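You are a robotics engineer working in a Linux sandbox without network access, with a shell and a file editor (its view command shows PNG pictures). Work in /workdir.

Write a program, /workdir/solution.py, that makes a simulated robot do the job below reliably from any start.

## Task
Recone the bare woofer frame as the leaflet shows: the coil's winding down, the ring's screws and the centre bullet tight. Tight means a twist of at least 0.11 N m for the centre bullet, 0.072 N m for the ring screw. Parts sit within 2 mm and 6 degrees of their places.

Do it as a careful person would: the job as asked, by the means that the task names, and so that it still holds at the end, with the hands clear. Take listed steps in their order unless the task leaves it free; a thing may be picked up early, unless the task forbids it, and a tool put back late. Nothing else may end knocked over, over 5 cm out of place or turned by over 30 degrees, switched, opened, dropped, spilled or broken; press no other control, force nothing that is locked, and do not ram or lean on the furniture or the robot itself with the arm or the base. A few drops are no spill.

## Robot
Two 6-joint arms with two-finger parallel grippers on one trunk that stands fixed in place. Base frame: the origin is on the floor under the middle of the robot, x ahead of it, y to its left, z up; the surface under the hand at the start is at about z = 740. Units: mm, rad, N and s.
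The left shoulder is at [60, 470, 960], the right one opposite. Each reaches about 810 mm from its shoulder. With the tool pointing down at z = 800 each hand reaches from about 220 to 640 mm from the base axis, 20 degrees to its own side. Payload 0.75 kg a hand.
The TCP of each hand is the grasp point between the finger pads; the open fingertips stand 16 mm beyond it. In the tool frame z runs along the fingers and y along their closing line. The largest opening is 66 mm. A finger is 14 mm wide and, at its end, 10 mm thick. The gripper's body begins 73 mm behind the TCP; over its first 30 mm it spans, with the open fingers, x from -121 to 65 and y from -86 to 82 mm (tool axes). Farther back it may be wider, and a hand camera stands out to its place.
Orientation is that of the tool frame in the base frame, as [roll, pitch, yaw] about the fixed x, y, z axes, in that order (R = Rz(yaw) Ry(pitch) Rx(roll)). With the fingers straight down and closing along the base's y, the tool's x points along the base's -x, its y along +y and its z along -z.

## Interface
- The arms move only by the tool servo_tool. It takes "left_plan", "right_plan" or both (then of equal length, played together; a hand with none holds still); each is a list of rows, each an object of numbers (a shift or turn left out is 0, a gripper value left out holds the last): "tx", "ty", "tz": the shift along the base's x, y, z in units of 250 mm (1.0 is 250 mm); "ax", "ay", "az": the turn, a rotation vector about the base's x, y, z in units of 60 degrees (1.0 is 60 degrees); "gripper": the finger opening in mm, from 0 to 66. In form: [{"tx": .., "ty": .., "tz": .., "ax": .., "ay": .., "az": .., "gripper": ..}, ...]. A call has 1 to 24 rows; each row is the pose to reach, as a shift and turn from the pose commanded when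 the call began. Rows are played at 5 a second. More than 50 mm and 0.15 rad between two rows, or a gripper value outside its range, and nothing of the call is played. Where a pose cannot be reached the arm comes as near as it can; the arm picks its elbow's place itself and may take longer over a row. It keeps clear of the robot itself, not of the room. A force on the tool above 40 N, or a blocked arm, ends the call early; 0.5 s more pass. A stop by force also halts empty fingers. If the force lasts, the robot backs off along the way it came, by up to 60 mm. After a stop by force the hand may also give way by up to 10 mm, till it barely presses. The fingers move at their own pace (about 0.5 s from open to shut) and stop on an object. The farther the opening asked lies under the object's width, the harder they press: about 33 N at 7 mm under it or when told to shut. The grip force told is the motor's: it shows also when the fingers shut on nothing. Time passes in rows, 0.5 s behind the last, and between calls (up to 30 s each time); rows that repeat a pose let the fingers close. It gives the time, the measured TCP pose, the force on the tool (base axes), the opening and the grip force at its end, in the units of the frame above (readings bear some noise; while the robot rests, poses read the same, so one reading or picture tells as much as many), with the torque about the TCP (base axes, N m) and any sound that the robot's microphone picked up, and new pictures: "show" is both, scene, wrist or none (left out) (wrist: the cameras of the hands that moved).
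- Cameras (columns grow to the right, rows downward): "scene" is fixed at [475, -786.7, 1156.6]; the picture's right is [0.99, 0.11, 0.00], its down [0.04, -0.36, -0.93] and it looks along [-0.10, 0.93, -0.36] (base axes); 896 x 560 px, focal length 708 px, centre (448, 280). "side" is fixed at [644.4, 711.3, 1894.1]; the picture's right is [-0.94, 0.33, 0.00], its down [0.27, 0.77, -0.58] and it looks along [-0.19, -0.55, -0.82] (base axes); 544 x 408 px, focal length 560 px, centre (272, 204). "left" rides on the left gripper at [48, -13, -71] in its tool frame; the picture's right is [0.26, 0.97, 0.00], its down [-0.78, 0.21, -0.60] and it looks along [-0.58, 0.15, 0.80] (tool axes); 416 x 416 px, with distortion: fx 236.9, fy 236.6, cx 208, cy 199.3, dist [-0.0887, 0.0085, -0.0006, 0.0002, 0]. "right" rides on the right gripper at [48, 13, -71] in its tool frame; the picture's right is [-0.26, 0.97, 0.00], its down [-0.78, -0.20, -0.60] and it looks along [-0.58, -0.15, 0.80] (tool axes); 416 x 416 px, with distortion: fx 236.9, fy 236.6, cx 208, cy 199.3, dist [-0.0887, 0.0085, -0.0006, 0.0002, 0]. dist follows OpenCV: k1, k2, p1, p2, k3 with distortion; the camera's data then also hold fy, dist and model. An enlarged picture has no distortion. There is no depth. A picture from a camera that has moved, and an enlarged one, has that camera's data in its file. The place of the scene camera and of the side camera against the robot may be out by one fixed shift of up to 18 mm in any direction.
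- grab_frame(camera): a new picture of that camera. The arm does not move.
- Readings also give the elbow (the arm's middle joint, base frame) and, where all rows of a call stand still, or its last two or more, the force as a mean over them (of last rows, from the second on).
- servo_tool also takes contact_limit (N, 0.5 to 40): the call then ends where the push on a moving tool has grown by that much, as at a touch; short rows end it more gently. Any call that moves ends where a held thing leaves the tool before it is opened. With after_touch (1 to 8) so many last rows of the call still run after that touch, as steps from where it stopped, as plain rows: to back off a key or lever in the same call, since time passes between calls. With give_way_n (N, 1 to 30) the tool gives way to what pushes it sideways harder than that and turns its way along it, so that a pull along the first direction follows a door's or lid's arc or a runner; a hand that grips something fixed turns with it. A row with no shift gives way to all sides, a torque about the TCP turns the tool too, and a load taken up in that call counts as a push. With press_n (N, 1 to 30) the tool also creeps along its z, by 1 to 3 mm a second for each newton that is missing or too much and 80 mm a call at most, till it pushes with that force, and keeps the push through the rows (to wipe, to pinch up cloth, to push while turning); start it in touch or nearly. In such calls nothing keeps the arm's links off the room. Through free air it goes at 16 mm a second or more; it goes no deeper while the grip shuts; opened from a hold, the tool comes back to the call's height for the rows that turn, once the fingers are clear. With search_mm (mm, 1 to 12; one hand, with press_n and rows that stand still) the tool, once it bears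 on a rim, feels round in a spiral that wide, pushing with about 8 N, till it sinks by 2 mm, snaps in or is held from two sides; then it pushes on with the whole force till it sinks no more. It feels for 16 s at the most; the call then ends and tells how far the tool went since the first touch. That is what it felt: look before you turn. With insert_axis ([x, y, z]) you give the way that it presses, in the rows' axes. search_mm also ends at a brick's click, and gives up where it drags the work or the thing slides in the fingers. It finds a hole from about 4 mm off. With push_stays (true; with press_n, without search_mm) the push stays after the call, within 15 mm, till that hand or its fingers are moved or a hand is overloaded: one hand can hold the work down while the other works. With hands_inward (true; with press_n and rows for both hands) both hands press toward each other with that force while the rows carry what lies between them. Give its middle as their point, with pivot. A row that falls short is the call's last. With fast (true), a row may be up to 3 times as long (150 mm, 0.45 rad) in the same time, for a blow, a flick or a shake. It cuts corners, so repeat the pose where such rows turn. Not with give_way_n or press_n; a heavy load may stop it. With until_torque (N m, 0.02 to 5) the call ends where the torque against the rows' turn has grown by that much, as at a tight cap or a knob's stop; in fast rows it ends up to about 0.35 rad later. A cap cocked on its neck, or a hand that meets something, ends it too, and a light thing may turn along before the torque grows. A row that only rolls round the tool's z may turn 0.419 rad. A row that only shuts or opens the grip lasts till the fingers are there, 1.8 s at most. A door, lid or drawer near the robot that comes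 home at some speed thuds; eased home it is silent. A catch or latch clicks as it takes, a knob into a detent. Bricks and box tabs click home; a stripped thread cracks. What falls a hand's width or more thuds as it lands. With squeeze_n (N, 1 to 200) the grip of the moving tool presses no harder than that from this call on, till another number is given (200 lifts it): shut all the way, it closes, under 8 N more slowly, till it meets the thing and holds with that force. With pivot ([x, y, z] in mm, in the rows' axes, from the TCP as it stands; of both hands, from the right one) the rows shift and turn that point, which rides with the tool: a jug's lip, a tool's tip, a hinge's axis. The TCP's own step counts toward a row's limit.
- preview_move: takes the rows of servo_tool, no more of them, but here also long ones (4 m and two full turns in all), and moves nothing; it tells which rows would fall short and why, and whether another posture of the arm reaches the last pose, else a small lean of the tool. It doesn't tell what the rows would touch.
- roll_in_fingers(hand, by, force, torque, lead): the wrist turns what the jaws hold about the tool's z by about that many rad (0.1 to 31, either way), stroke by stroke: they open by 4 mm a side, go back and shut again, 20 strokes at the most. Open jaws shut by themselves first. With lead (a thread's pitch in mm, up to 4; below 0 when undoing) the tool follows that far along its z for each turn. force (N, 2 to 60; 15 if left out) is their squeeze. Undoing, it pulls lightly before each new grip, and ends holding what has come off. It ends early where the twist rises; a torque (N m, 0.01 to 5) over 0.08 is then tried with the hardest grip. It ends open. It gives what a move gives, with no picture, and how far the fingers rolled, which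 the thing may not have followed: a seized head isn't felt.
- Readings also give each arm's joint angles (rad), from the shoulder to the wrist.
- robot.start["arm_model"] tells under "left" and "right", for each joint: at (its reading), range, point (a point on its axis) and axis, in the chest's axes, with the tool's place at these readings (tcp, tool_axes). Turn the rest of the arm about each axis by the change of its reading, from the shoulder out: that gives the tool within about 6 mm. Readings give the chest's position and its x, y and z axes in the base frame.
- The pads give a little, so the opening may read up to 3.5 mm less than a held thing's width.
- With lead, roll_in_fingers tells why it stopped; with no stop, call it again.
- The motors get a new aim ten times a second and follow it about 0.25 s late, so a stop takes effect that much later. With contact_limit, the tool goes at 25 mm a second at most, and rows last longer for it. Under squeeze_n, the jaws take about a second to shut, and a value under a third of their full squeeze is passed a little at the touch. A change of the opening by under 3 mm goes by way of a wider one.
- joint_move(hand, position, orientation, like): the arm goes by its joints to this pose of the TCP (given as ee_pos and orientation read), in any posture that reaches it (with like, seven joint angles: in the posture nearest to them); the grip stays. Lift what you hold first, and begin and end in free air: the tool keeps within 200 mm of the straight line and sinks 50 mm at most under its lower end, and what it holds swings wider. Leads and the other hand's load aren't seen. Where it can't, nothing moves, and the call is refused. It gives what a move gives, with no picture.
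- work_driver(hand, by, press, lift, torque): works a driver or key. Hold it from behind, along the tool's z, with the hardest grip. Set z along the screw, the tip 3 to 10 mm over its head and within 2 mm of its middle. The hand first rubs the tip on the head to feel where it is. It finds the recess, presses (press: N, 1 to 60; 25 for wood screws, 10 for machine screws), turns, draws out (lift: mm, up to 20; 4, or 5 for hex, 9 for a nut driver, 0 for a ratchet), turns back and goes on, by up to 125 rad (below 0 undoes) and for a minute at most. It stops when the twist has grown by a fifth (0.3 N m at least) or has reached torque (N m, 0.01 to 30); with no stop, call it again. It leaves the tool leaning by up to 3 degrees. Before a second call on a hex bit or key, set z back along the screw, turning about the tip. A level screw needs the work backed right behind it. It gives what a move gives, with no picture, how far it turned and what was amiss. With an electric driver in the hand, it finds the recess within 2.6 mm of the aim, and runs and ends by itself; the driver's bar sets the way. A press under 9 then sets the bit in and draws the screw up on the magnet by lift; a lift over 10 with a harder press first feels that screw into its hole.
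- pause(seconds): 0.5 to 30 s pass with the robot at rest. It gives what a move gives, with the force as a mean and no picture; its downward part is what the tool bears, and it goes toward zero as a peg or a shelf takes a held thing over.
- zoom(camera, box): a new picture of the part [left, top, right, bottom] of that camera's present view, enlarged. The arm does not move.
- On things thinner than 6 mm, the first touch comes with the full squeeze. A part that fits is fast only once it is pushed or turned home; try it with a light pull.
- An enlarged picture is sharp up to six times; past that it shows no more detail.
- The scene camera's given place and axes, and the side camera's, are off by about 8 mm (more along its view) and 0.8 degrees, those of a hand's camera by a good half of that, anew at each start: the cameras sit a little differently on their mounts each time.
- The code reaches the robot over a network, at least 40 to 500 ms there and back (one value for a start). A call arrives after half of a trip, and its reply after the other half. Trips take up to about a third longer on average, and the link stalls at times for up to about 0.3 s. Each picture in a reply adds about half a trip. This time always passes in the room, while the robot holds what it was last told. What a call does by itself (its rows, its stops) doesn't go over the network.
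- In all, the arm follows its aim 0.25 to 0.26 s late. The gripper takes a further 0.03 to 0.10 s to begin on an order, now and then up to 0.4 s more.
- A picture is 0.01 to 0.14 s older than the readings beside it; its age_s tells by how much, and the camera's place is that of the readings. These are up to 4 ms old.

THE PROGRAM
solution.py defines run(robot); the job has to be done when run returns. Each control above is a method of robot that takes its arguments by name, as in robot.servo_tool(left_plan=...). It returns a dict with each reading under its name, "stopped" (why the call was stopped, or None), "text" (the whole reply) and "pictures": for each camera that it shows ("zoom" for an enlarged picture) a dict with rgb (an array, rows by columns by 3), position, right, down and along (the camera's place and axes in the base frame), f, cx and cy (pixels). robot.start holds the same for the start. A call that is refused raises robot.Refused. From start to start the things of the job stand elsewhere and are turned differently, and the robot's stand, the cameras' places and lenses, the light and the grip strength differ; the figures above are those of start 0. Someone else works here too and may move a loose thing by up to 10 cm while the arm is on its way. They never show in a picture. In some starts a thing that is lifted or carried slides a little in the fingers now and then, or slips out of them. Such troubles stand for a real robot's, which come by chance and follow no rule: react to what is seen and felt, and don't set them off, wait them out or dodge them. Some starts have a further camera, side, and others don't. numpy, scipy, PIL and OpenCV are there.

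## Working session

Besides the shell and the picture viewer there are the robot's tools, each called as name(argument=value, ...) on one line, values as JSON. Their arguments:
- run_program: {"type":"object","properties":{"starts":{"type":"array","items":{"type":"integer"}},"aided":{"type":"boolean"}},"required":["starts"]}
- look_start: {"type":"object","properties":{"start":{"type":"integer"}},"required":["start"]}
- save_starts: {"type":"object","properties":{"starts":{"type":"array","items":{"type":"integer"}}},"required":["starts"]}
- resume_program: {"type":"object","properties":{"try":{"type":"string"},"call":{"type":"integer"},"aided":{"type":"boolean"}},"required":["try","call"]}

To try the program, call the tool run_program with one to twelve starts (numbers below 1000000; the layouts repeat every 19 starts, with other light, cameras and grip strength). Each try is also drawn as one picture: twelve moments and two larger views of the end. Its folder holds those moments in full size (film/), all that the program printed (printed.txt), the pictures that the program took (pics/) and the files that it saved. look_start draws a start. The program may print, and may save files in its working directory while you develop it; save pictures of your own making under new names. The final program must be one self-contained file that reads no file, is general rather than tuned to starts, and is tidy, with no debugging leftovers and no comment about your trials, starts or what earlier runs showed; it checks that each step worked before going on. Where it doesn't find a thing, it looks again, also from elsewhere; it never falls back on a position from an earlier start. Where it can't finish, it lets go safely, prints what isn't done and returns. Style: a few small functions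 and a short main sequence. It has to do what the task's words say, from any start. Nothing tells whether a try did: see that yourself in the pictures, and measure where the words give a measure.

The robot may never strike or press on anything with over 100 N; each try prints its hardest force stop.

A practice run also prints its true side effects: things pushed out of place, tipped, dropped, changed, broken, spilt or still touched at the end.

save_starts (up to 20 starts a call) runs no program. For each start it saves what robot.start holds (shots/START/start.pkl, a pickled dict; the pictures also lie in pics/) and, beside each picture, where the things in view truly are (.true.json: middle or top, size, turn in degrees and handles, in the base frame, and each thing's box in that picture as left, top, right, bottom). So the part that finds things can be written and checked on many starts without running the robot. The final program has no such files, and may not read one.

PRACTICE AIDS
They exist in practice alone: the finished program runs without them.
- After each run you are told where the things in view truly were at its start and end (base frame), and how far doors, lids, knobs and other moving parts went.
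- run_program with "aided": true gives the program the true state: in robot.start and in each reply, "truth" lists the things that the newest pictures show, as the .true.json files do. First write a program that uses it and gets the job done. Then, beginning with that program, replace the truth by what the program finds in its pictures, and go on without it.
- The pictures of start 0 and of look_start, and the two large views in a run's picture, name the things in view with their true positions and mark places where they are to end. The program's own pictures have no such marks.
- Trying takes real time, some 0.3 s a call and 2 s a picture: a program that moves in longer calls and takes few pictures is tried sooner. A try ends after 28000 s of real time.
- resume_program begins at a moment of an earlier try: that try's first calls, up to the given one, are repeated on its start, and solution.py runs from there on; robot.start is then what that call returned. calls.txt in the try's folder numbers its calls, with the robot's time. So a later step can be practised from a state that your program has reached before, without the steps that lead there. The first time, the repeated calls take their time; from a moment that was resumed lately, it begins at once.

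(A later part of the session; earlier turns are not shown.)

```bash
cd /workdir; cat src/h_survey.py
```

```text
# ---------------------------------------------------------------- surveying

def overview(room, x, y, box):
    """A view straight down from high over this spot, by the nearer hand."""
    arm = room.arms[y < 0]
    camera = pose([x, y, 1150], about_y(-0.08) @ [[0, -1, 0], [-1, 0, 0], [0, 0, -1]])
    travel(arm, room, camera @ inv(arm.eye()))
    return View(arm, box)


def find_woofer(room, shapes, yaw=0.0):
    """Finds the woofer, in one of these shapes, from high up."""
    for y in (85, -85, 260, -260):
        views = [overview(room, 280, y, (30, 0, 386, 356))]
        for seen in (seen for shape in shapes for seen in find(shape, views, yaw=yaw, loose=0.1)):
            room.woofer, room.astray = Part(seen.shape, pose([*seen.at[:2, 3], BENCH], about_z(heading(seen.at[:3, 0])))), False
            return
    raise Trouble("the woofer frame is not to be seen")


def overviews(room, x=280, shift=0):
    return [overview(room, x, y + shift, (92, 0, 324, 232)) for y in (-85, -220, -360, 350, 220, 85)]


def blank_known(room, views):
    for view in views:
        for part in [room.woofer] + [part for part in room.parts if part.shape is not RING]:
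            view.blank(part.hull())


def close_views(room, point, radius):
    """Views of a point from three sides, by the nearer arm that can, and from farther off where there is no room."""
    for farthest, arm in product((180, 290), sorted(room.arms, key=lambda arm: norm(arm.shoulder - point))):
        views, options = [], viewpoints(arm, room, point, (140 + radius / 2, farthest + radius / 2))
        for tool in unlike(options, 3, lambda tool: np.r_[3 * (tool @ arm.eye())[:3, 2], 0.2 * arm.joints(tool)[5]]):
            travel(arm, room, tool)
            arm.grip(66)
            views.append(look(arm, point, radius))
        if views:
            return views
    return []


def examine(room, shape, spot, sunk=0):
    """Looks closely at a spot on the bench or in the woofer, and returns the part of this shape that is there."""
    views = close_views(room, spot + shape.height / 3 * UP, max(shape.radius + 25, 0.9 * shape.height))
    if not views:
        return None
    if spot[2] < BENCH + 1:
        return recognise(shape, [at for height in {0, shape.stands} for at in shape.resting(spot + height * UP, 24)], views)
    upright = [pose(spot + height * UP) for height in (0, 4, 9, 15)]
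    leaning = [pose(at[:3, 3], turn(0.25 * level(angle))) for at in upright for angle in np.pi / 4 * np.arange(8)]
    return recognise(shape, upright, views, sunk) or recognise(shape, leaning, views, sunk)


def search(room, shape, views):
    """Examines the spots where a missing part might stand or lie, first those not yet examined."""
    def looks(spot):
        return sum(norm(spot - other) < 10 for other in room.examined)

    blank_known(room, views)
    posts, before = room.posts(room.loose(RING)), len(room.examined)
    likely = [spot for both in zip_longest(*(islice(spots(views, shape, fallen), 8) for fallen in (True, False))) for spot in both]
    for spot in sorted((spot for spot in likely if spot is not None and room.crowding(spot[None], posts, 8) < 0.1), key=looks):
        if room.missing(shape) and len(room.examined) < before + 4 and all(norm(spot - other) > 10 for other in room.examined[before:]):
            room.examined.append(spot)
            room.add(examine(room, shape, spot))


def survey(room):
    """Finds the fixtures, the free spots and the parts."""
    views, room.parts = overviews(room), []
    room.fixtures, room.leaflet, room.free = find_drivers(views), find_leaflet(views), find_free_spots(views)
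    for shape in (CONE, SPIDER, COIL, RING, BULLET, SCREW):
        blank_known(room, views)
        room.parts += find(shape, views, room.missing(shape))
    for shape in filter(room.missing, (CONE, SPIDER, COIL, RING, BULLET)):
        search(room, shape, views)


def gather(room, shape, places):
    """Looks for the missing parts of a shape: over the bench, each time from elsewhere, and at its places in the woofer."""
    search(room, shape, overviews(room, CHANCE.uniform(270, 340), CHANCE.uniform(-50, 50)))
    for place in places:
        if room.missing(shape):
            room.add(examine(room, shape, placed(room.woofer.at, place[:3, 3]), shape.sunk))


def prepare(room):
    """Calibrates the arms from high up, where nothing is in the way, then surveys the bench and calibrates low down."""
    for arm in room.arms:
        arm.sightings = []
    room.fixtures = UNSEEN
    find_woofer(room, [FRAME])
    calibrate(room, 6, (250, 420))
    survey(room)
    calibrate(room, 5, (125, 210))


def watch_woofer(arm, room):
    """Follows the woofer: with the resting hand's camera if it has moved far, and finely with the working hand's."""
    woofer, watcher = room.woofer, room.other(arm)
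    seen = Part(woofer.shape, woofer.at)
    views = [eyed(watcher, woofer, 20), eyed(arm, woofer)]
    for view in views * bool(arm.load):
        view.blank(placed(arm.tool(), arm.load.hull()))
    found = [seen] if settle(seen, views[:1]) >= 0.5 else find(woofer.shape, [eyed(watcher, woofer, 120)], yaw=heading(woofer.at[:3, 0]))
    seen.at = found[0].at if found and norm(gap(woofer.at, found[0].at)[:2]) > 1.5 else woofer.at
    seen.at = seen.at @ pose(rotation=about_z(hole_angle(seen, views)))
    if not refit(seen, views, [2, 2, 0, 0, 0, 0.02], (2, 1, 0.5)) and not found:
        room.astray = True
        raise Trouble("the woofer is not where it was")
    woofer.at = seen.at
```

```bash
cd /workdir; python3 dev/q82.py 'runs/038_start*/out.txt' | cut -c1-260; cat dev/e24.py | head -60
```

```text
nan 038222 -0.0 32.2(3.6 -0.05) 35.8(3.6 0.01) 38.1(3.6 -0.09) 38.3(3.6 -0.02) 38.5(3.6 -0.13) 38.6(3.6 -0.07) 38.6(0.8+2.8* -0.06) 38.6(1.4+2.2* -0.09) 38.6(3.6 -0.17) 38.7(3.6 -0.18) nan(1.7+1.9* -0.18)
38.1 038216 -0.1 32.3(3.6 -0.07) 35.8(3.6 -0.06) 38.0(3.6 -0.05) 38.0(3.6 -0.05) 38.0(3.6 -0.06) 38.0(3.6 0.00) 38.0(0.6+2.9* -0.12) 38.1(0.8+2.8* -0.08)
38.1 038220 -0.1 32.2(3.6 -0.03) 35.8(3.6 -0.04) 37.9(3.6 -0.12) 38.0(3.6 -0.05) 38.1(3.6 -0.02) 38.1(3.6 -0.06) 38.1(3.4+0.2* -0.06) 38.1(1.0+2.6* -0.03)
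38.2 038213 0.0 32.3(3.6 -0.05) 35.9(3.6 -0.06) 38.0(3.6 -0.13) 38.0(3.6 -0.09) 38.0(3.6 -0.08) 38.2(3.6 -0.07) 38.2(0.1+3.5* -0.03) 38.2(0.1+3.4* -0.06)
38.2 038223 0.0 32.3(3.6 0.03) 35.9(3.6 -0.05) 37.9(3.6 -0.13) 37.9(3.6 -0.06) 38.0(3.6 -0.13) 38.1(3.6 -0.14) 38.1(0.1+3.5* -0.04) 38.2(0.1+3.5* -0.22)
38.2 038220 0.0 32.2(3.6 -0.09) 35.9(3.6 -0.08) 38.1(3.6 -0.12) 38.2(3.6 0.04) 38.2(3.6 -0.04) 38.2(3.6 -0.05) 38.2(0.1+3.4* -0.06) 38.2(0.1+3.5* -0.09)
38.3 038214 -0.1 32.2(3.6 -0.02) 35.8(3.6 -0.04) 38.1(3.6 -0.08) 38.2(3.6 -0.08) 38.2(3.6 -0.08) 38.2(3.6 -0.04) 38.3(0.3+3.3* -0.10) 38.3(0.2+3.4* 0.05)
38.3 038216 -0.1 32.1(3.6 -0.04) 35.7(3.6 -0.01) 37.9(3.6 -0.08) 38.0(3.6 -0.05) 38.0(3.6 -0.05) 38.0(3.6 -0.07) 38.1(0.0+3.6* -0.05) 38.1(3.6 -0.08) 38.1(0.0+2.2* 0.00) 38.2(3.6 -0.13) 38.3(3.6 -0.04) 38.3(3.6 -0.06) 38.3(0.2+3.4* -0.09) 38.3(0.1+3.5* -0.10)
38.3 038215 -0.2 32.1(3.6 0.01) 35.7(3.6 0.03) 38.2(3.6 -0.11) 38.3(3.6 -0.06) 38.3(3.6 -0.04) 38.3(3.6 -0.18) 38.3(1.4+2.1* -0.06) 38.3(0.1+3.5* -0.01)
38.3 038226 -0.0 32.3(3.6 0.02) 35.9(3.6 0.04) 38.0(3.6 -0.06) 38.1(3.6 -0.07) 38.3(3.6 -0.07) 38.3(3.6 -0.14) 38.3(1.2+2.4* -0.06) 38.3(3.6 -0.12) 38.3(1.9+1.7* -0.11) 38.3(3.6 -0.15)
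38.4 038214 -0.2 32.1(3.6 -0.02) 35.7(3.6 -0.08) 38.1(3.6 -0.05) 38.2(3.6 -0.07) 38.3(3.6 -0.08) 38.3(3.6 -0.10) 38.3(0.2+3.4* -0.10) 38.3(2.1+1.5* -0.14) 38.3(1.9+1.7* -0.12) 38.4(0.2+3.4* -0.12)
38.4 038213 -0.1 32.1(3.6 -0.11) 35.7(3.6 -0.07) 38.3(3.6 -0.12) 38.2(2.0+1.6* -0.00) 38.3(3.6 -0.09) 38.3(3.6 -0.03) 38.3(3.6 -0.03) 38.4(0.2+3.4* -0.04) 38.3(0.7+2.9* 0.00) 38.3(3.6 -0.07) 38.3(3.6 -0.12) 38.4(3.6 -0.14) 38.4(0.1+3.5* -0.12) 38.4(0.2+3.4* -0
38.4 038223 -0.1 32.3(3.6 0.01) 35.8(3.6 -0.02) 38.0(3.6 -0.04) 38.3(3.6 -0.12) 38.4(3.6 -0.11) 38.4(3.6 -0.07) 38.4(0.1+3.5* -0.07) 38.4(0.2+3.4* -0.09)
38.4 038212 0.0 32.3(3.6 -0.06) 35.9(3.6 -0.02) 38.3(3.6 -0.04) 38.4(3.6 -0.07) 38.4(3.6 -0.10) 38.4(3.6 -0.15) 38.4(0.2+3.4* 0.00) 38.4(0.1+3.5* -0.16)
38.4 038220 -0.0 32.2(3.6 -0.01) 35.8(3.6 -0.03) 38.2(3.6 -0.11) 38.4(3.6 -0.08) 38.4(3.6 -0.01) 38.4(3.6 0.06) 38.4(0.2+3.4* -0.17) 38.4(0.1+3.5* -0.06)
38.4 038213 0.0 32.3(3.6 0.02) 35.8(3.6 -0.10) 38.3(3.6 -0.12) 38.4(3.6 -0.20) 38.4(3.6 -0.20) 38.4(3.6 -0.10) 38.4(0.1+3.5* -0.24) 38.4(0.1+3.5* -0.02)
38.5 038222 -0.2 32.1(3.6 0.01) 35.7(3.6 -0.03) 38.4(3.6 -0.10) 38.4(3.6 -0.07) 38.5(3.6 -0.03) 38.5(3.6 -0.04) 38.4(0.2+3.4* -0.11) 38.5(0.1+3.5* -0.02)
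38.5 038226 0.0 32.3(3.6 0.00) 35.9(3.6 -0.03) 38.1(3.6 -0.07) 38.4(3.6 -0.08) 38.5(3.6 -0.17) 38.5(3.6 -0.12) 38.5(0.3+3.3* -0.07) 38.5(0.1+3.5* -0.10)
38.5 038222 0.0 32.3(3.6 0.04) 35.9(3.6 -0.02) 38.0(3.6 -0.06) 38.2(3.6 -0.09) 38.3(3.6 -0.14) 38.3(3.6 -0.13) 38.3(1.1+2.5* -0.18) 38.5(0.1+3.5* -0.08)
38.6 038213 0.1 32.3(3.6 0.03) 35.9(3.6 -0.07) 38.2(3.6 -0.11) 38.3(3.6 -0.11) 38.3(3.6 -0.12) 38.3(3.6 -0.06) 38.5(1.1+2.5* -0.05) 38.6(0.0+3.6* -0.13)
38.7 038210 -0.0 32.3(3.6 -0.04) 35.9(3.6 -0.10) 38.3(3.6 -0.10) 38.5(3.6 -0.10) 38.6(3.6 -0.09) 38.6(3.6 -0.12) 38.7(0.1+3.5* -0.09) 38.7(0.0+3.6* -0.15)
38.7 038215 -0.0 32.3(3.6 -0.10) 35.9(3.6 -0.02) 38.2(3.6 -0.08) 38.5(3.6 -0.12) 38.6(3.6 -0.18) 38.7(3.6 -0.07) 38.7(0.2+3.4* -0.09) 38.7(0.1+3.4* -0.11)
38.7 038209 -0.1 32.3(3.6 -0.08) 35.9(3.6 -0.07) 38.3(3.6 -0.08) 38.4(3.6 -0.07) 38.4(3.6 -0.13) 38.6(3.6 -0.05) 38.8(0.6+3.0* -0.21) 38.7(1.0+2.6* -0.24)
38.7 038214 0.1 32.4(3.6 0.02) 35.9(3.6 -0.07) 38.3(3.6 -0.07) 38.7(3.6 -0.14) 38.7(3.6 -0.13) 38.7(3.6 -0.13) 38.7(0.1+3.5* -0.15) 38.7(0.1+3.4* -0.05)
38.8 038212 -0.0 32.3(3.6 -0.01) 35.9(3.6 -0.04) 38.5(3.6 -0.06) 38.7(3.6 -0.08) 38.7(3.6 -0.07) 38.7(3.6 -0.08) 38.7(0.2+3.4* -0.06) 38.8(0.2+3.4* -0.06)
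38.8 038209 0.0 32.3(3.6 -0.05) 35.9(3.6 0.00) 38.2(3.6 -0.03) 38.5(3.6 -0.08) 38.7(3.6 -0.12) 38.8(3.6 -0.06) 38.8(0.1+3.5* -0.06) 38.8(0.1+3.5* -0.08)
38.9 038212 0.0 32.3(3.6 -0.00) 35.9(3.6 -0.04) 38.7(3.6 -0.09) 38.8(3.6 -0.12) 38.8(3.6 -0.09) 38.8(3.6 -0.15) 38.8(0.1+3.5* -0.09) 38.8(2.1+1.5* -0.09) 38.9(0.2+3.4* -0.05)
38.9 038211 0.0 32.4(3.6 -0.05) 35.9(3.6 -0.14) 38.2(3.6 -0.08) 38.6(3.6 -0.21) 38.6(3.6 -0.16) 38.8(3.6 -0.18) 38.8(0.1+3.5* -0.07) 38.9(0.2+3.4* -0.08)
38.9 038212 0.0 32.3(3.6 0.02) 35.9(3.6 0.00) 38.7(3.6 -0.12) 38.7(3.6 -0.10) 38.8(3.6 -0.13) 38.8(3.6 -0.14) 38.9(0.1+3.5* -0.13) 38.9(0.1+3.5* -0.03)
39.0 038210 -0.1 32.2(3.6 0.05) 35.8(3.6 -0.03) 38.4(3.6 -0.04) 38.6(3.6 -0.11) 38.7(3.6 -0.15) 38.7(3.6 -0.11) 39.0(0.1+3.5* -0.15) 39.0(0.1+3.5* -0.09)
39.1 038209 -0.0 32.2(3.6 -0.03) 35.8(3.6 -0.01) 38.6(3.6 -0.08) 39.0(3.6 -0.03) 39.0(3.6 0.00) 39.0(3.6 0.00) 39.0(0.1+3.5* -0.05) 39.0(0.1+2.5* 0.03) 39.0(3.6 -0.12) 39.0(3.6 -0.04) 39.1(3.6 -0.06) 39.1(0.0+3.5* -0.12) 39.1(0.0+3.6* -0.08)
39.2 038223 -0.1 32.2(3.6 -0.02) 35.8(3.6 0.03) 39.0(3.6 -0.14) 39.1(3.6 -0.10) 39.1(3.6 -0.14) 39.2(3.6 -0.14) 39.2(0.1+3.5* -0.10) 39.2(0.2+3.4* -0.04)
39.2 038226 -0.0 32.2(3.6 -0.12) 35.8(3.6 -0.03) 38.8(3.6 -0.12) 38.8(3.6 -0.15) 38.9(3.6 -0.15) 38.9(3.6 -0.08) 39.2(0.1+3.5* -0.09) 39.2(0.2+3.4* -0.05)
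39.3 038209 -0.0 32.3(3.6 0.02) 35.9(3.6 -0.08) 38.9(3.6 -0.14) 38.9(3.6 -0.13) 38.9(3.6 -0.09) 39.0(3.6 -0.08) 39.0(0.1+3.5* -0.12) 39.3(0.7+2.9* -0.04)
39.3 038216 -0.0 32.2(3.6 -0.02) 35.8(3.6 -0.02) 38.8(3.6 -0.12) 39.0(3.6 -0.08) 39.1(3.6 -0.12) 39.2(3.6 -0.08) 39.2(1.3+2.3* -0.03) 39.3(0.1+3.5* -0.11)
39.3 038215 -0.0 32.3(3.6 -0.02) 35.8(3.6 -0.01) 39.0(3.6 -0.15) 39.3(3.6 -0.09) 39.3(3.6 -0.06) 39.3(3.6 -0.09) 39.3(2.2+1.4* -0.06) 39.3(1.2+2.4* 0.00) 39.3(0.1+3.5* -0.04)
39.3 038216 -0.1 32.1(3.6 -0.05) 35.7(3.6 -0.11) 39.0(3.6 0.02) 39.2(3.6 -0.13) 39.2(3.6 0.01) 39.2(3.6 -0.05) 39.2(1.2+2.4* -0.06) 39.2(1.2+2.4* -0.13) 39.2(1.3+2.3* -0.11) 39.2(1.2+2.4* 0.02) 39.3(0.1+3.5* -0.02)
39.3 038226 -0.0 32.2(3.6 -0.06) 35.8(3.6 0.01) 38.8(3.6 -0.10) 39.0(3.6 -0.08) 39.2(3.6 -0.09) 39.2(3.6 -0.14) 39.2(0.1+3.5* -0.15) 39.3(0.1+3.4* -0.12)
39.3 038220 0.0 32.3(3.6 -0.05) 35.9(3.6 -0.09) 38.7(3.6 -0.04) 39.0(3.6 -0.08) 39.1(3.6 0.05) 39.2(3.6 -0.13) 39.3(0.0+3.6* -0.04) 39.3(0.1+0.6* -0.05) 39.3(3.6 -0.00) 39.3(3.6 -0.10) 39.3(3.6 -0.18) 39.3(1.2+2.4* -0.09) 39.3(0.6+3.0* -0.18)
39.4 038215 -0.0 32.2(3.6 -0.08) 35.8(3.6 -0.08) 39.0(3.6 -0.15) 39.1(3.6 -0.01) 39.2(3.6 -0.03) 39.3(3.6 -0.15) 39.4(1.2+2.4* -0.14) 39.4(2.1+1.5* -0.14) 39.4(3.6 -0.04) 39.4(3.6 -0.03)
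39.7 038210 -0.1 32.2(3.6 -0.10) 35.8(3.6 -0.12) 39.0(3.6 -0.13) 39.2(3.6 -0.13) 39.4(3.6 -0.07) 39.6(3.6 -0.18) 39.6(0.0+3.6* -0.01) 39.7(1.0+2.6* -0.01)
39.7 038211 0.1 32.4(3.6 -0.05) 36.0(3.6 -0.02) 39.1(3.6 -0.14) 39.3(3.6 -0.12) 39.6(3.6 -0.16) 39.7(3.6 -0.01) 39.7(0.1+3.5* -0.15) 39.7(0.1+3.4* -0.08)
39.7 038211 -0.0 32.2(3.6 0.04) 35.8(3.6 -0.04) 39.0(3.6 -0.09) 39.1(3.6 -0.14) 39.4(3.6 -0.28) 39.6(3.6 -0.11) 39.6(0.3+3.1* -0.01) 39.6(3.6 -0.05) 39.6(3.6 -0.10) 39.7(3.6 -0.11) 39.7(0.1+3.5* -0.10) 39.7(0.1+3.5* -0.05)
41.7 038222 -0.0 32.3(3.6 -0.09) 35.9(3.6 -0.07) 39.5(3.6 -0.03) 41.6(3.6 -0.14) 41.6(3.6 -0.11) 41.7(3.6 -0.12) 41.7(0.1+3.5* -0.09) 41.7(0.1+3.5* -0.10)
41.9 038214 -0.1 32.1(3.6 -0.02) 35.6(3.6 -0.08) 39.2(3.6 -0.04) 41.6(3.6 -0.04) 41.8(3.6 -0.05) 41.8(2.3+1.3* -0.03) 41.8(3.6 -0.09) 41.8(3.6 -0.04) 41.8(3.6 -0.07) 41.9(3.2+0.4* -0.07) 41.9(0.1+3.5* -0.08)
42.0 038223 -0.1 32.2(3.6 -0.05) 35.8(3.6 -0.09) 39.4(3.6 -0.02) 42.0(3.6 -0.12) 42.0(3.6 -0.10) 42.0(3.6 -0.11) 42.0(2.0+1.6* -0.10) 42.0(0.2+3.4* -0.13)
42.0 038211 -0.0 32.3(3.6 -0.06) 35.9(3.6 -0.07) 39.5(3.6 -0.05) 41.5(3.6 -0.05) 41.6(3.6 -0.08) 41.7(3.6 -0.10) 42.0(0.2+3.4* -0.11) 42.0(0.9+2.6* -0.04)
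42.2 038210 0.0 32.3(3.6 0.06) 35.9(3.6 -0.01) 39.5(3.6 0.02) 42.1(3.6 -0.15) 42.1(3.6 -0.10) 42.1(3.6 -0.02) 42.2(1.0+2.6* -0.05) 42.2(0.8+2.7* -0.04)
# the full job, traced; with aid, the truth is logged after some strokes
def near_state(room,arm,why):
    T=truth_now(G['R'],room.other(arm).name); c=arm.tool()[:3,3]; F=T.get('frame',[None])[0]
    S=[t for t in T.get('screw',[])+T.get('bullet',[]) if norm((t['centre']-c)[:2])<14 and t['centre'][2]>790]
    say('   ST',why,[short(t) for t in S+[F] if t],[(t['yaw']-F['yaw'])%360 for t in S if F])
_stroke=stroke
def stroke(arm,part,*a):
    r=_stroke(arm,part,*a); why=f'turned {part.turned:.2f} held {r[0]}'
    if 'truth' in G['R'].start: near_state(G['room'],arm,why)
    else: say('   ST',why,[],[])
    return r
_run=run
def run(robot): recorded(robot,_run)
_mount=mount
def mount(room,shape):
    k=int(abs(room.woofer.at[0,3]*10))%4
    if shape is (CONE,SCREW,BULLET,None)[G.setdefault('k',k)]:
        was=room.woofer.at; find_woofer(room,[room.woofer.shape,FRAME],heading(was[:3,0])); say('REFOUND',room.woofer.shape is RINGED_FRAME,gap(was,room.woofer.at))
    _mount(room,shape)
_mount2=mount
def mount(room,shape):
    if shape is RING and room.loose(RING) and G.setdefault('under',CHANCE.random()*0+int(abs(room.woofer.at[1,3]*10))%2):
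        ring=room.loose(RING)[0]; c=room.woofer.middle(); u=level(heading(ring.middle()-c)); goal=np.r_[c[:2],ring.middle()[2]]+126*u
        posts=np.array(room.fixtures+[p.post() for p in room.parts if p is not ring])
        if not room.crowding(np.linspace(ring.middle(),goal,9),posts,84):
            try:
                arm,part,grip,_=plan(room,[ring],[pose(RING.seat*UP)]); keep=lift
                def shove(arm,room,part):
                    d=(goal-part.middle())*[1,1,0]; arm.move(shifted(arm.tool(),d+2*UP),pace=6); part.at=shifted(part.at,d)
                globals()['lift']=shove
                try: pick(arm,room,part,grip)
                finally: globals()['lift']=keep; let_go(arm)
                say('SHOVED',goal.round()); room.parts.remove(part); room.add(examine(room,RING,np.r_[goal[:2],BENCH]))
            except Trouble as t: say('SHOVE TROUBLE',t)
    _mount2(room,shape)
```

```bash
cd /workdir; grep -n "tighten\|ST turned\|roll \|Trying\|Stopped\|left the tool" runs/038_start213/out.txt | sed -n 1,140p | cut -c1-200
```

```text
490:> tighten 493 t 711.7 w 1098 cpu 68 screw [-68.   0.  73.] t0
504:    roll 512 3.6 3.585 {} tw 0.01  [366.3   71.19 816.41] [ 2.  -2.2 -0.1] 8.1
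505:   ST turned 3.58 held False ['[365.0, 75.0, 812.0] y169 t0', '[414.0, 28.0, 776.0] y-88 t0'] [257.0]
506:    roll 514 -3.59 -3.557 {} tw -0.06  [366.    71.96 816.74] [ 0.1 -1.6 -0.4] 14.7
509:    roll 519 3.6 3.594 {} tw 0.02  [366.93  71.62 815.54] [ 1.1 -3.5  0.9] 7.9
510:   ST turned 7.18 held False ['[366.0, 76.0, 812.0] y-36 t0', '[415.0, 29.0, 776.0] y-89 t0'] [53.0]
511:    roll 521 -3.6 -3.575 {} tw -0.03  [367.26  71.33 815.73] [-0.2 -0.8 -0.1] 14.9
514:    roll 524 3.6 3.583 {} tw 0.02  [367.17  71.82 815.56] [-1.   4.2  0.4] 7.9
515:   ST turned 10.76 held False ['[366.0, 76.0, 811.0] y119 t0', '[415.0, 29.0, 776.0] y-89 t0'] [208.0]
516:    roll 526 -3.59 -3.567 {} tw 0.06  [366.97  71.73 815.55] [-2.7  5.2 -1.9] 14.9
519:    roll 529 3.6 3.588 {} tw 0.05  [367.42  71.84 815.63] [-6.6  9.1 -0.1] 7.8
520:   ST turned 14.35 held False ['[365.0, 76.0, 811.0] y-85 t0', '[414.0, 29.0, 776.0] y-89 t0'] [4.0]
521:    roll 531 -3.6 -3.579 {} tw -0.01  [366.13  71.58 815.8 ] [-0.3 -0.5  0.4] 15.0
524:    roll 534 3.6 3.582 {} tw -0.09  [366.88  72.12 814.96] [ 0.3 -0.1  1.1] 8.1
525:   ST turned 17.93 held False ['[365.0, 76.0, 810.0] y68 t0', '[414.0, 29.0, 776.0] y-89 t0'] [157.0]
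526:    roll 536 -3.59 -3.579 {} tw 0.02  [367.23  72.17 814.11] [ 2.3 -2.6 -0.2] 15.1
529:    roll 539 3.6 3.587 {} tw 0.01  [366.11  71.98 814.08] [-8.8 11.9  0.8] 8.0
530:   ST turned 21.52 held False ['[365.0, 76.0, 810.0] y-138 t0', '[414.0, 29.0, 776.0] y-89 t0'] [311.0]
531:    roll 541 -3.59 -3.562 {} tw -0.01  [367.24  71.1  814.74] [ 0.1 -1.5  0.5] 14.9
534:    roll 544 3.6 3.585 {} tw -0.13  [366.39  71.43 814.46] [0.3 0.1 1.8] 7.7
535:   ST turned 25.10 held False ['[365.0, 76.0, 809.0] y15 t0', '[414.0, 29.0, 776.0] y-89 t0'] [104.0]
536:    roll 546 -3.59 -3.57 {} tw -0.02  [367.23  70.81 814.65] [-2.1  2.9  0.1] 14.7
539:    roll 549 3.6 3.583 {} tw -0.01  [367.45  71.47 814.41] [-0.6  2.   1.3] 8.3
540:   ST turned 28.69 held False ['[365.0, 76.0, 809.0] y169 t0', '[414.0, 29.0, 776.0] y-89 t0'] [258.0]
541:    roll 551 -3.59 -3.569 {} tw 0.06  [367.47  72.34 814.22] [-4.6  6.5  0.2] 15.0
544:    roll 557 3.6 3.592 {} tw 0.02  [366.4   71.45 814.25] [-1.4  3.2  1.6] 7.9
545:   ST turned 32.28 held False ['[365.0, 76.0, 808.0] y-35 t0', '[414.0, 29.0, 776.0] y-89 t0'] [54.0]
546:    roll 559 -3.6 -3.583 {} tw -0.01  [366.74  71.17 814.33] [-1.7  0.7  1.5] 15.1
549:    roll 565 3.6 3.588 {} tw -0.10  [367.07  72.15 814.14] [ 3.5 -3.8  5.6] 8.0
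550:   ST turned 35.87 held False ['[365.0, 76.0, 808.0] y121 t0', '[414.0, 29.0, 776.0] y-89 t0'] [210.0]
551:    roll 567 -3.59 -3.559 {} tw 0.11  [365.45  71.48 814.34] [-3.4  4.4  1.3] 15.1
554:    roll 573 3.6 3.579 {} tw -0.12  [367.52  71.96 814.02] [-2.3  2.8  7.2] 8.0
555:   ST turned 39.45 held False ['[365.0, 76.0, 808.0] y-23 t0', '[414.0, 29.0, 776.0] y-89 t0'] [66.0]
556:    roll 575 -3.59 -3.554 {} tw 0.02  [365.69  71.08 814.3 ] [-0.8 -0.4  3.2] 14.8
559:    roll 581 3.6 3.584 {} tw -0.20  [367.35  71.67 814.41] [ 1.8 -1.9  5.3] 8.4
560:   ST turned 43.03 held False ['[365.0, 76.0, 808.0] y-24 t0', '[414.0, 29.0, 776.0] y-89 t0'] [65.0]
561:    roll 583 -3.59 -3.56 {} tw -0.06  [366.76  71.5  814.16] [ 5.1 -5.8  6.9] 15.2
564:    roll 589 3.6 3.582 {} tw -0.20  [366.62  71.7  814.17] [-0.4  1.   6.8] 8.0
565:   ST turned 46.61 held False ['[365.0, 76.0, 808.0] y-25 t0', '[414.0, 28.0, 776.0] y-89 t0'] [64.0]
566:    roll 591 -3.59 -3.563 {} tw 0.02  [365.53  70.72 814.17] [-1.3  0.4  5.8] 14.9
569:    roll 597 3.6 3.581 {} tw -0.10  [367.63  72.15 814.12] [-9.2 13.7  2.8] 7.7
570:   ST turned 50.19 held False ['[365.0, 77.0, 808.0] y-26 t0', '[413.0, 29.0, 776.0] y-90 t0'] [64.0]
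571:    roll 599 -3.59 -3.557 {} tw 0.12  [362.48  69.89 814.26] [-2.9 -0.4  5.4] 14.5
575:    roll 605 3.6 0.112 {'pace': 0.4, 'until_torque': 0.03} tw 0.04 STOP [365.12  71.09 814.11] [ 4.5 -5.8  1.2] 7.7
576:    roll 607 3.49 3.471 {} tw -0.24  [367.49  71.74 814.24] [ 2.1 -2.  10.1] 7.9
577:   ST turned 53.78 held True ['[365.0, 76.0, 808.0] y-27 t0', '[413.0, 28.0, 776.0] y-90 t0'] [63.0]
578:    roll 609 -3.58 -3.548 {} tw 0.01  [365.32  70.92 814.3 ] [-1.3  1.1  1.9] 14.6
582:    roll 615 3.6 0.068 {'pace': 0.4, 'until_torque': 0.03} tw 0.09 STOP [365.86  71.14 814.27] [ 2.1 -1.5  1.4] 7.9
583:    roll 617 3.53 3.52 {} tw -0.02  [368.16  71.55 814.22] [-7.   9.5  5.9] 7.9
584:   ST turned 57.36 held True ['[365.0, 76.0, 808.0] y-30 t0', '[413.0, 28.0, 776.0] y-90 t0'] [60.0]
590:> tighten 626 t 924.2 w 2081 cpu 70 screw [ -0. -68.  73.] t0
604:    roll 646 3.6 3.585 {} tw -0.00  [367.09 -24.58 817.45] [5.8 7.2 2.7] 7.4
605:   ST turned 3.58 held False ['[365.0, -20.0, 812.0] y-178 t0', '[413.0, 28.0, 776.0] y-90 t0'] [272.0]
606:    roll 648 -3.59 -3.563 {} tw -0.04  [366.35 -26.12 817.01] [7.1 9.4 2.1] 14.2
609:    roll 651 3.6 3.592 {} tw 0.00  [367.21 -25.01 816.37] [1.2 0.3 0.4] 8.0
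610:   ST turned 7.18 held False ['[365.0, -21.0, 812.0] y-26 t0', '[413.0, 27.0, 776.0] y-90 t0'] [64.0]
611:    roll 653 -3.59 -3.565 {} tw 0.05  [366.34 -25.16 816.41] [0.3 0.3 0.1] 15.2
614:    roll 656 3.6 3.586 {} tw 0.00  [367.71 -25.4  816.07] [6.5 7.8 3.4] 7.9
615:   ST turned 10.76 held False ['[365.0, -21.0, 811.0] y128 t0', '[413.0, 27.0, 776.0] y-90 t0'] [218.0]
616:    roll 658 -3.58 -3.559 {} tw 0.01  [366.35 -26.03 816.01] [1.1 1.9 1.3] 15.1
619:    roll 664 3.6 3.585 {} tw -0.05  [366.57 -24.05 815.14] [ 0.3 -1.   0.2] 7.9
620:   ST turned 14.35 held False ['[365.0, -20.0, 811.0] y-77 t0', '[413.0, 28.0, 776.0] y-90 t0'] [13.0]
621:    roll 666 -3.59 -3.558 {} tw 0.03  [366.84 -23.82 815.22] [-6.  -9.3 -3.6] 14.8
624:    roll 669 3.6 3.587 {} tw -0.03  [366.47 -24.79 815.84] [ -7.6 -11.4  -0.2] 7.8
625:   ST turned 17.94 held False ['[365.0, -20.0, 810.0] y76 t0', '[413.0, 28.0, 776.0] y-90 t0'] [166.0]
626:    roll 671 -3.58 -3.564 {} tw -0.01  [366.12 -24.39 815.4 ] [-4.6 -6.2 -0.7] 14.6
629:    roll 674 3.6 3.587 {} tw 0.05  [367.06 -24.46 815.43] [-4.1 -4.8 -0.1] 7.4
630:   ST turned 21.52 held False ['[365.0, -20.0, 810.0] y-130 t0', '[413.0, 28.0, 776.0] y-90 t0'] [320.0]
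631:    roll 676 -3.59 -3.567 {} tw -0.00  [366.95 -24.27 815.52] [-5.6 -7.2  0.3] 14.4
634:    roll 679 3.6 3.59 {} tw -0.03  [366.37 -24.81 815.04] [3.2 3.3 4. ] 7.4
635:   ST turned 25.11 held False ['[365.0, -21.0, 809.0] y25 t0', '[413.0, 28.0, 776.0] y-90 t0'] [115.0]
636:    roll 681 -3.59 -3.564 {} tw 0.03  [365.98 -25.47 813.44] [-3.5 -3.8  0.4] 14.6
639:    roll 684 3.6 3.589 {} tw 0.04  [366.66 -25.1  813.44] [ -8.3 -11.1  -0.2] 7.9
640:   ST turned 28.70 held False ['[365.0, -21.0, 809.0] y179 t0', '[412.0, 28.0, 776.0] y-90 t0'] [269.0]
641:    roll 686 -3.59 -3.564 {} tw -0.01  [367.78 -23.06 814.46] [10.  13.   0.8] 15.1
644:    roll 689 3.6 3.593 {} tw 0.03  [366.79 -25.34 813.45] [-1.6 -3.8  1.5] 8.0
645:   ST turned 32.29 held False ['[365.0, -21.0, 808.0] y-26 t0', '[412.0, 27.0, 776.0] y-90 t0'] [64.0]
646:    roll 691 -3.59 -3.573 {} tw -0.05  [366.22 -25.91 813.1 ] [-2.9 -4.9  0.4] 15.1
649:    roll 695 3.6 3.587 {} tw -0.07  [366.23 -25.28 812.91] [6.8 7.7 2.1] 7.8
650:   ST turned 35.88 held False ['[365.0, -21.0, 808.0] y128 t0', '[412.0, 27.0, 776.0] y-90 t0'] [218.0]
651:    roll 697 -3.59 -3.562 {} tw 0.02  [367.17 -24.45 812.75] [ 9.4 12.6  0.3] 15.2
654:    roll 701 3.6 3.585 {} tw -0.11  [366.67 -25.25 813.24] [-3.  -4.  -0.4] 7.7
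655:   ST turned 39.47 held False ['[365.0, -21.0, 808.0] y-3 t0', '[412.0, 27.0, 776.0] y-90 t0'] [87.0]
656:    roll 703 -3.58 -3.557 {} tw 0.03  [366.48 -24.31 813.35] [-1.8 -1.8  0.8] 14.4
659:    roll 707 3.6 3.585 {} tw -0.11  [365.75 -24.86 813.12] [-5.1 -7.1  1.8] 7.6
660:   ST turned 43.05 held False ['[365.0, -21.0, 808.0] y-5 t0', '[412.0, 28.0, 776.0] y-90 t0'] [85.0]
661:    roll 709 -3.58 -3.547 {} tw 0.05  [365.75 -25.5  812.42] [ -7.7 -11.4  -0.4] 14.7
664:    roll 712 3.6 3.578 {} tw -0.12  [365.88 -24.54 813.24] [-6.1 -8.1 -0.4] 7.5
665:   ST turned 46.63 held False ['[364.0, -20.0, 808.0] y-6 t0', '[412.0, 28.0, 776.0] y-90 t0'] [84.0]
666:    roll 714 -3.59 -3.562 {} tw -0.05  [366.03 -24.01 812.9 ] [0.3 0.4 0.3] 14.9
669:    roll 717 3.6 3.585 {} tw -0.06  [366.8  -25.68 812.17] [-6.3 -8.4  0.8] 8.0
670:   ST turned 50.21 held False ['[364.0, -21.0, 808.0] y-7 t0', '[412.0, 27.0, 776.0] y-90 t0'] [83.0]
671:    roll 719 -3.59 -3.562 {} tw 0.06  [366.35 -24.85 812.62] [-3.9 -6.1  0.7] 14.7
675:    roll 722 3.6 1.062 {'pace': 0.4, 'until_torque': 0.03} tw 0.11 STOP [366.44 -25.87 812.22] [-4.1 -4.6 -1.5] 8.0
676:    roll 724 2.54 2.526 {} tw -0.05  [365.24 -24.46 812.41] [-13.1 -17.4  -0.2] 8.1
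677:   ST turned 53.80 held True ['[364.0, -20.0, 808.0] y-21 t0', '[412.0, 28.0, 776.0] y-90 t0'] [69.0]
678:    roll 726 -3.58 -3.556 {} tw 0.02  [366.02 -23.71 812.6 ] [3.7 5.1 1.8] 14.9
682:    roll 732 3.6 0.04 {'pace': 0.4, 'until_torque': 0.03} tw 0.09 STOP [364.4  -25.57 812.37] [-4.4 -4.9  0.3] 7.9
683:    roll 734 3.56 3.56 {} tw -0.13  [363.17 -25.32 812.24] [-3.8 -4.6  1.7] 7.9
684:   ST turned 57.40 held True ['[364.0, -22.0, 808.0] y-22 t0', '[411.0, 27.0, 776.0] y-90 t0'] [68.0]
690:> tighten 743 t 1114.6 w 2498 cpu 73 screw [ 0. 68. 73.] t0
704:    roll 762 3.6 3.587 {} tw 0.06  [459.26  73.21 814.39] [-11.9  10.7  -2.5] 8.0
705:   ST turned 3.59 held False ['[458.0, 77.0, 812.0] y-28 t0', '[411.0, 28.0, 776.0] y-89 t0'] [61.0]
706:    roll 764 -3.59 -3.561 {} tw -0.03  [460.11  72.64 816.95] [  9.8 -10.9  -0.2] 14.9
709:    roll 767 3.6 3.585 {} tw 0.03  [461.69  72.92 816.33] [-12.1  13.   -1. ] 7.9
710:   ST turned 7.17 held False ['[460.0, 76.0, 812.0] y127 t0', '[412.0, 28.0, 776.0] y-90 t0'] [217.0]
711:    roll 769 -3.59 -3.563 {} tw 0.04  [460.55  72.12 816.36] [-15.1  17.5  -1.6] 15.0
714:    roll 775 3.6 3.59 {} tw 0.05  [463.18  72.95 814.25] [ 0.6 -0.9  0.3] 8.2
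715:   ST turned 10.76 held False ['[460.0, 76.0, 811.0] y-77 t0', '[412.0, 28.0, 776.0] y-90 t0'] [13.0]
716:    roll 777 -3.59 -3.577 {} tw -0.02  [461.84  71.22 815.91] [ 5.  -5.8 -0.4] 15.0
719:    roll 780 3.6 3.6 {} tw -0.02  [462.71  73.17 814.93] [-0.9  1.8  0.5] 8.4
720:   ST turned 14.36 held False ['[460.0, 77.0, 811.0] y79 t0', '[412.0, 29.0, 776.0] y-90 t0'] [169.0]
721:    roll 782 -3.6 -3.585 {} tw 0.02  [461.33  73.   815.24] [-4.1  4.   0.7] 14.9
724:    roll 788 3.6 3.587 {} tw 0.01  [462.23  73.71 814.32] [-7.1  8.8  0.2] 7.4
725:   ST turned 17.95 held False ['[460.0, 77.0, 810.0] y-127 t0', '[412.0, 29.0, 776.0] y-90 t0'] [323.0]
726:    roll 790 -3.59 -3.568 {} tw 0.03  [461.26  72.   815.44] [-5.8  5.7  0.7] 14.9
729:    roll 793 3.6 3.59 {} tw -0.07  [463.13  74.15 814.87] [ 2.1 -0.4  0.9] 7.7
730:   ST turned 21.54 held False ['[460.0, 77.0, 810.0] y26 t0', '[412.0, 29.0, 776.0] y-90 t0'] [116.0]
731:    roll 795 -3.59 -3.567 {} tw 0.03  [461.56  71.81 814.54] [0.2 0.3 0.5] 14.9
734:    roll 798 3.6 3.581 {} tw -0.08  [463.64  74.65 814.07] [ 11.5 -10.8   4.5] 8.2
735:   ST turned 25.12 held False ['[460.0, 77.0, 809.0] y-178 t0', '[412.0, 29.0, 776.0] y-90 t0'] [272.0]
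736:    roll 800 -3.59 -3.565 {} tw 0.01  [459.38  70.17 814.  ] [-1.3  0.4  1.3] 14.7
739:    roll 804 3.6 3.582 {} tw -0.10  [464.92  73.82 814.24] [ 3.7 -2.6  1.6] 7.9
740:   ST turned 28.70 held False ['[461.0, 76.0, 809.0] y-22 t0', '[412.0, 29.0, 776.0] y-91 t0'] [69.0]
741:    roll 806 -3.59 -3.558 {} tw -0.00  [461.92  70.67 814.74] [-3.5  3.5  0.3] 15.0
744:    roll 812 3.6 3.578 {} tw -0.11  [464.12  74.26 814.03] [-10.1  15.4  -0.3] 8.1
745:   ST turned 32.28 held False ['[461.0, 77.0, 808.0] y134 t0', '[412.0, 29.0, 776.0] y-91 t0'] [225.0]
746:    roll 814 -3.58 -3.552 {} tw -0.00  [458.25  68.43 814.08] [ 2.9 -5.7  2.6] 14.9
749:    roll 820 3.6 3.591 {} tw -0.07  [467.05  75.73 814.21] [ 7.6 -2.9  1.1] 8.1
750:   ST turned 35.87 held False ['[462.0, 77.0, 808.0] y-70 t0', '[413.0, 30.0, 776.0] y-91 t0'] [21.0]
751:    roll 822 -3.6 -3.575 {} tw -0.03  [461.92  72.31 814.42] [ 5.7 -5.5  4. ] 15.0
754:    roll 828 3.6 3.582 {} tw -0.12  [463.46  73.43 814.07] [ 9.4 -8.7  6.6] 8.1
755:   ST turned 39.45 held False ['[462.0, 77.0, 808.0] y143 t0', '[413.0, 30.0, 776.0] y-91 t0'] [234.0]
756:    roll 830 -3.59 -3.557 {} tw -0.03  [457.38  69.81 814.29] [-4.8  5.9  4.1] 15.0
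759:    !! 836 ['stopped in row 9 (left hand): the held thing left the tool; the commanded pose is now the measured one']
760:    roll 836 3.6 1.996 {} tw 0.00 STOP [462.63  72.9  814.01] [ 0.9 -0.5  1.3] 0.0
761:    roll 838 1.6 1.599 {} tw -0.00  [464.78  73.94 813.94] [-3.2  4.7  3.7] 0.0
762:   ST turned 43.05 held True ['[472.0, 67.0, 808.0] y133 t0', '[415.0, 30.0, 776.0] y-102 t0'] [235.0]
763:    roll 840 -3.59 -3.562 {} tw 0.12  [455.95  64.69 814.32] [-2.4 -1.1  4.8] 14.7
766:< TROUBLE tighten the fingers missed the screw
```

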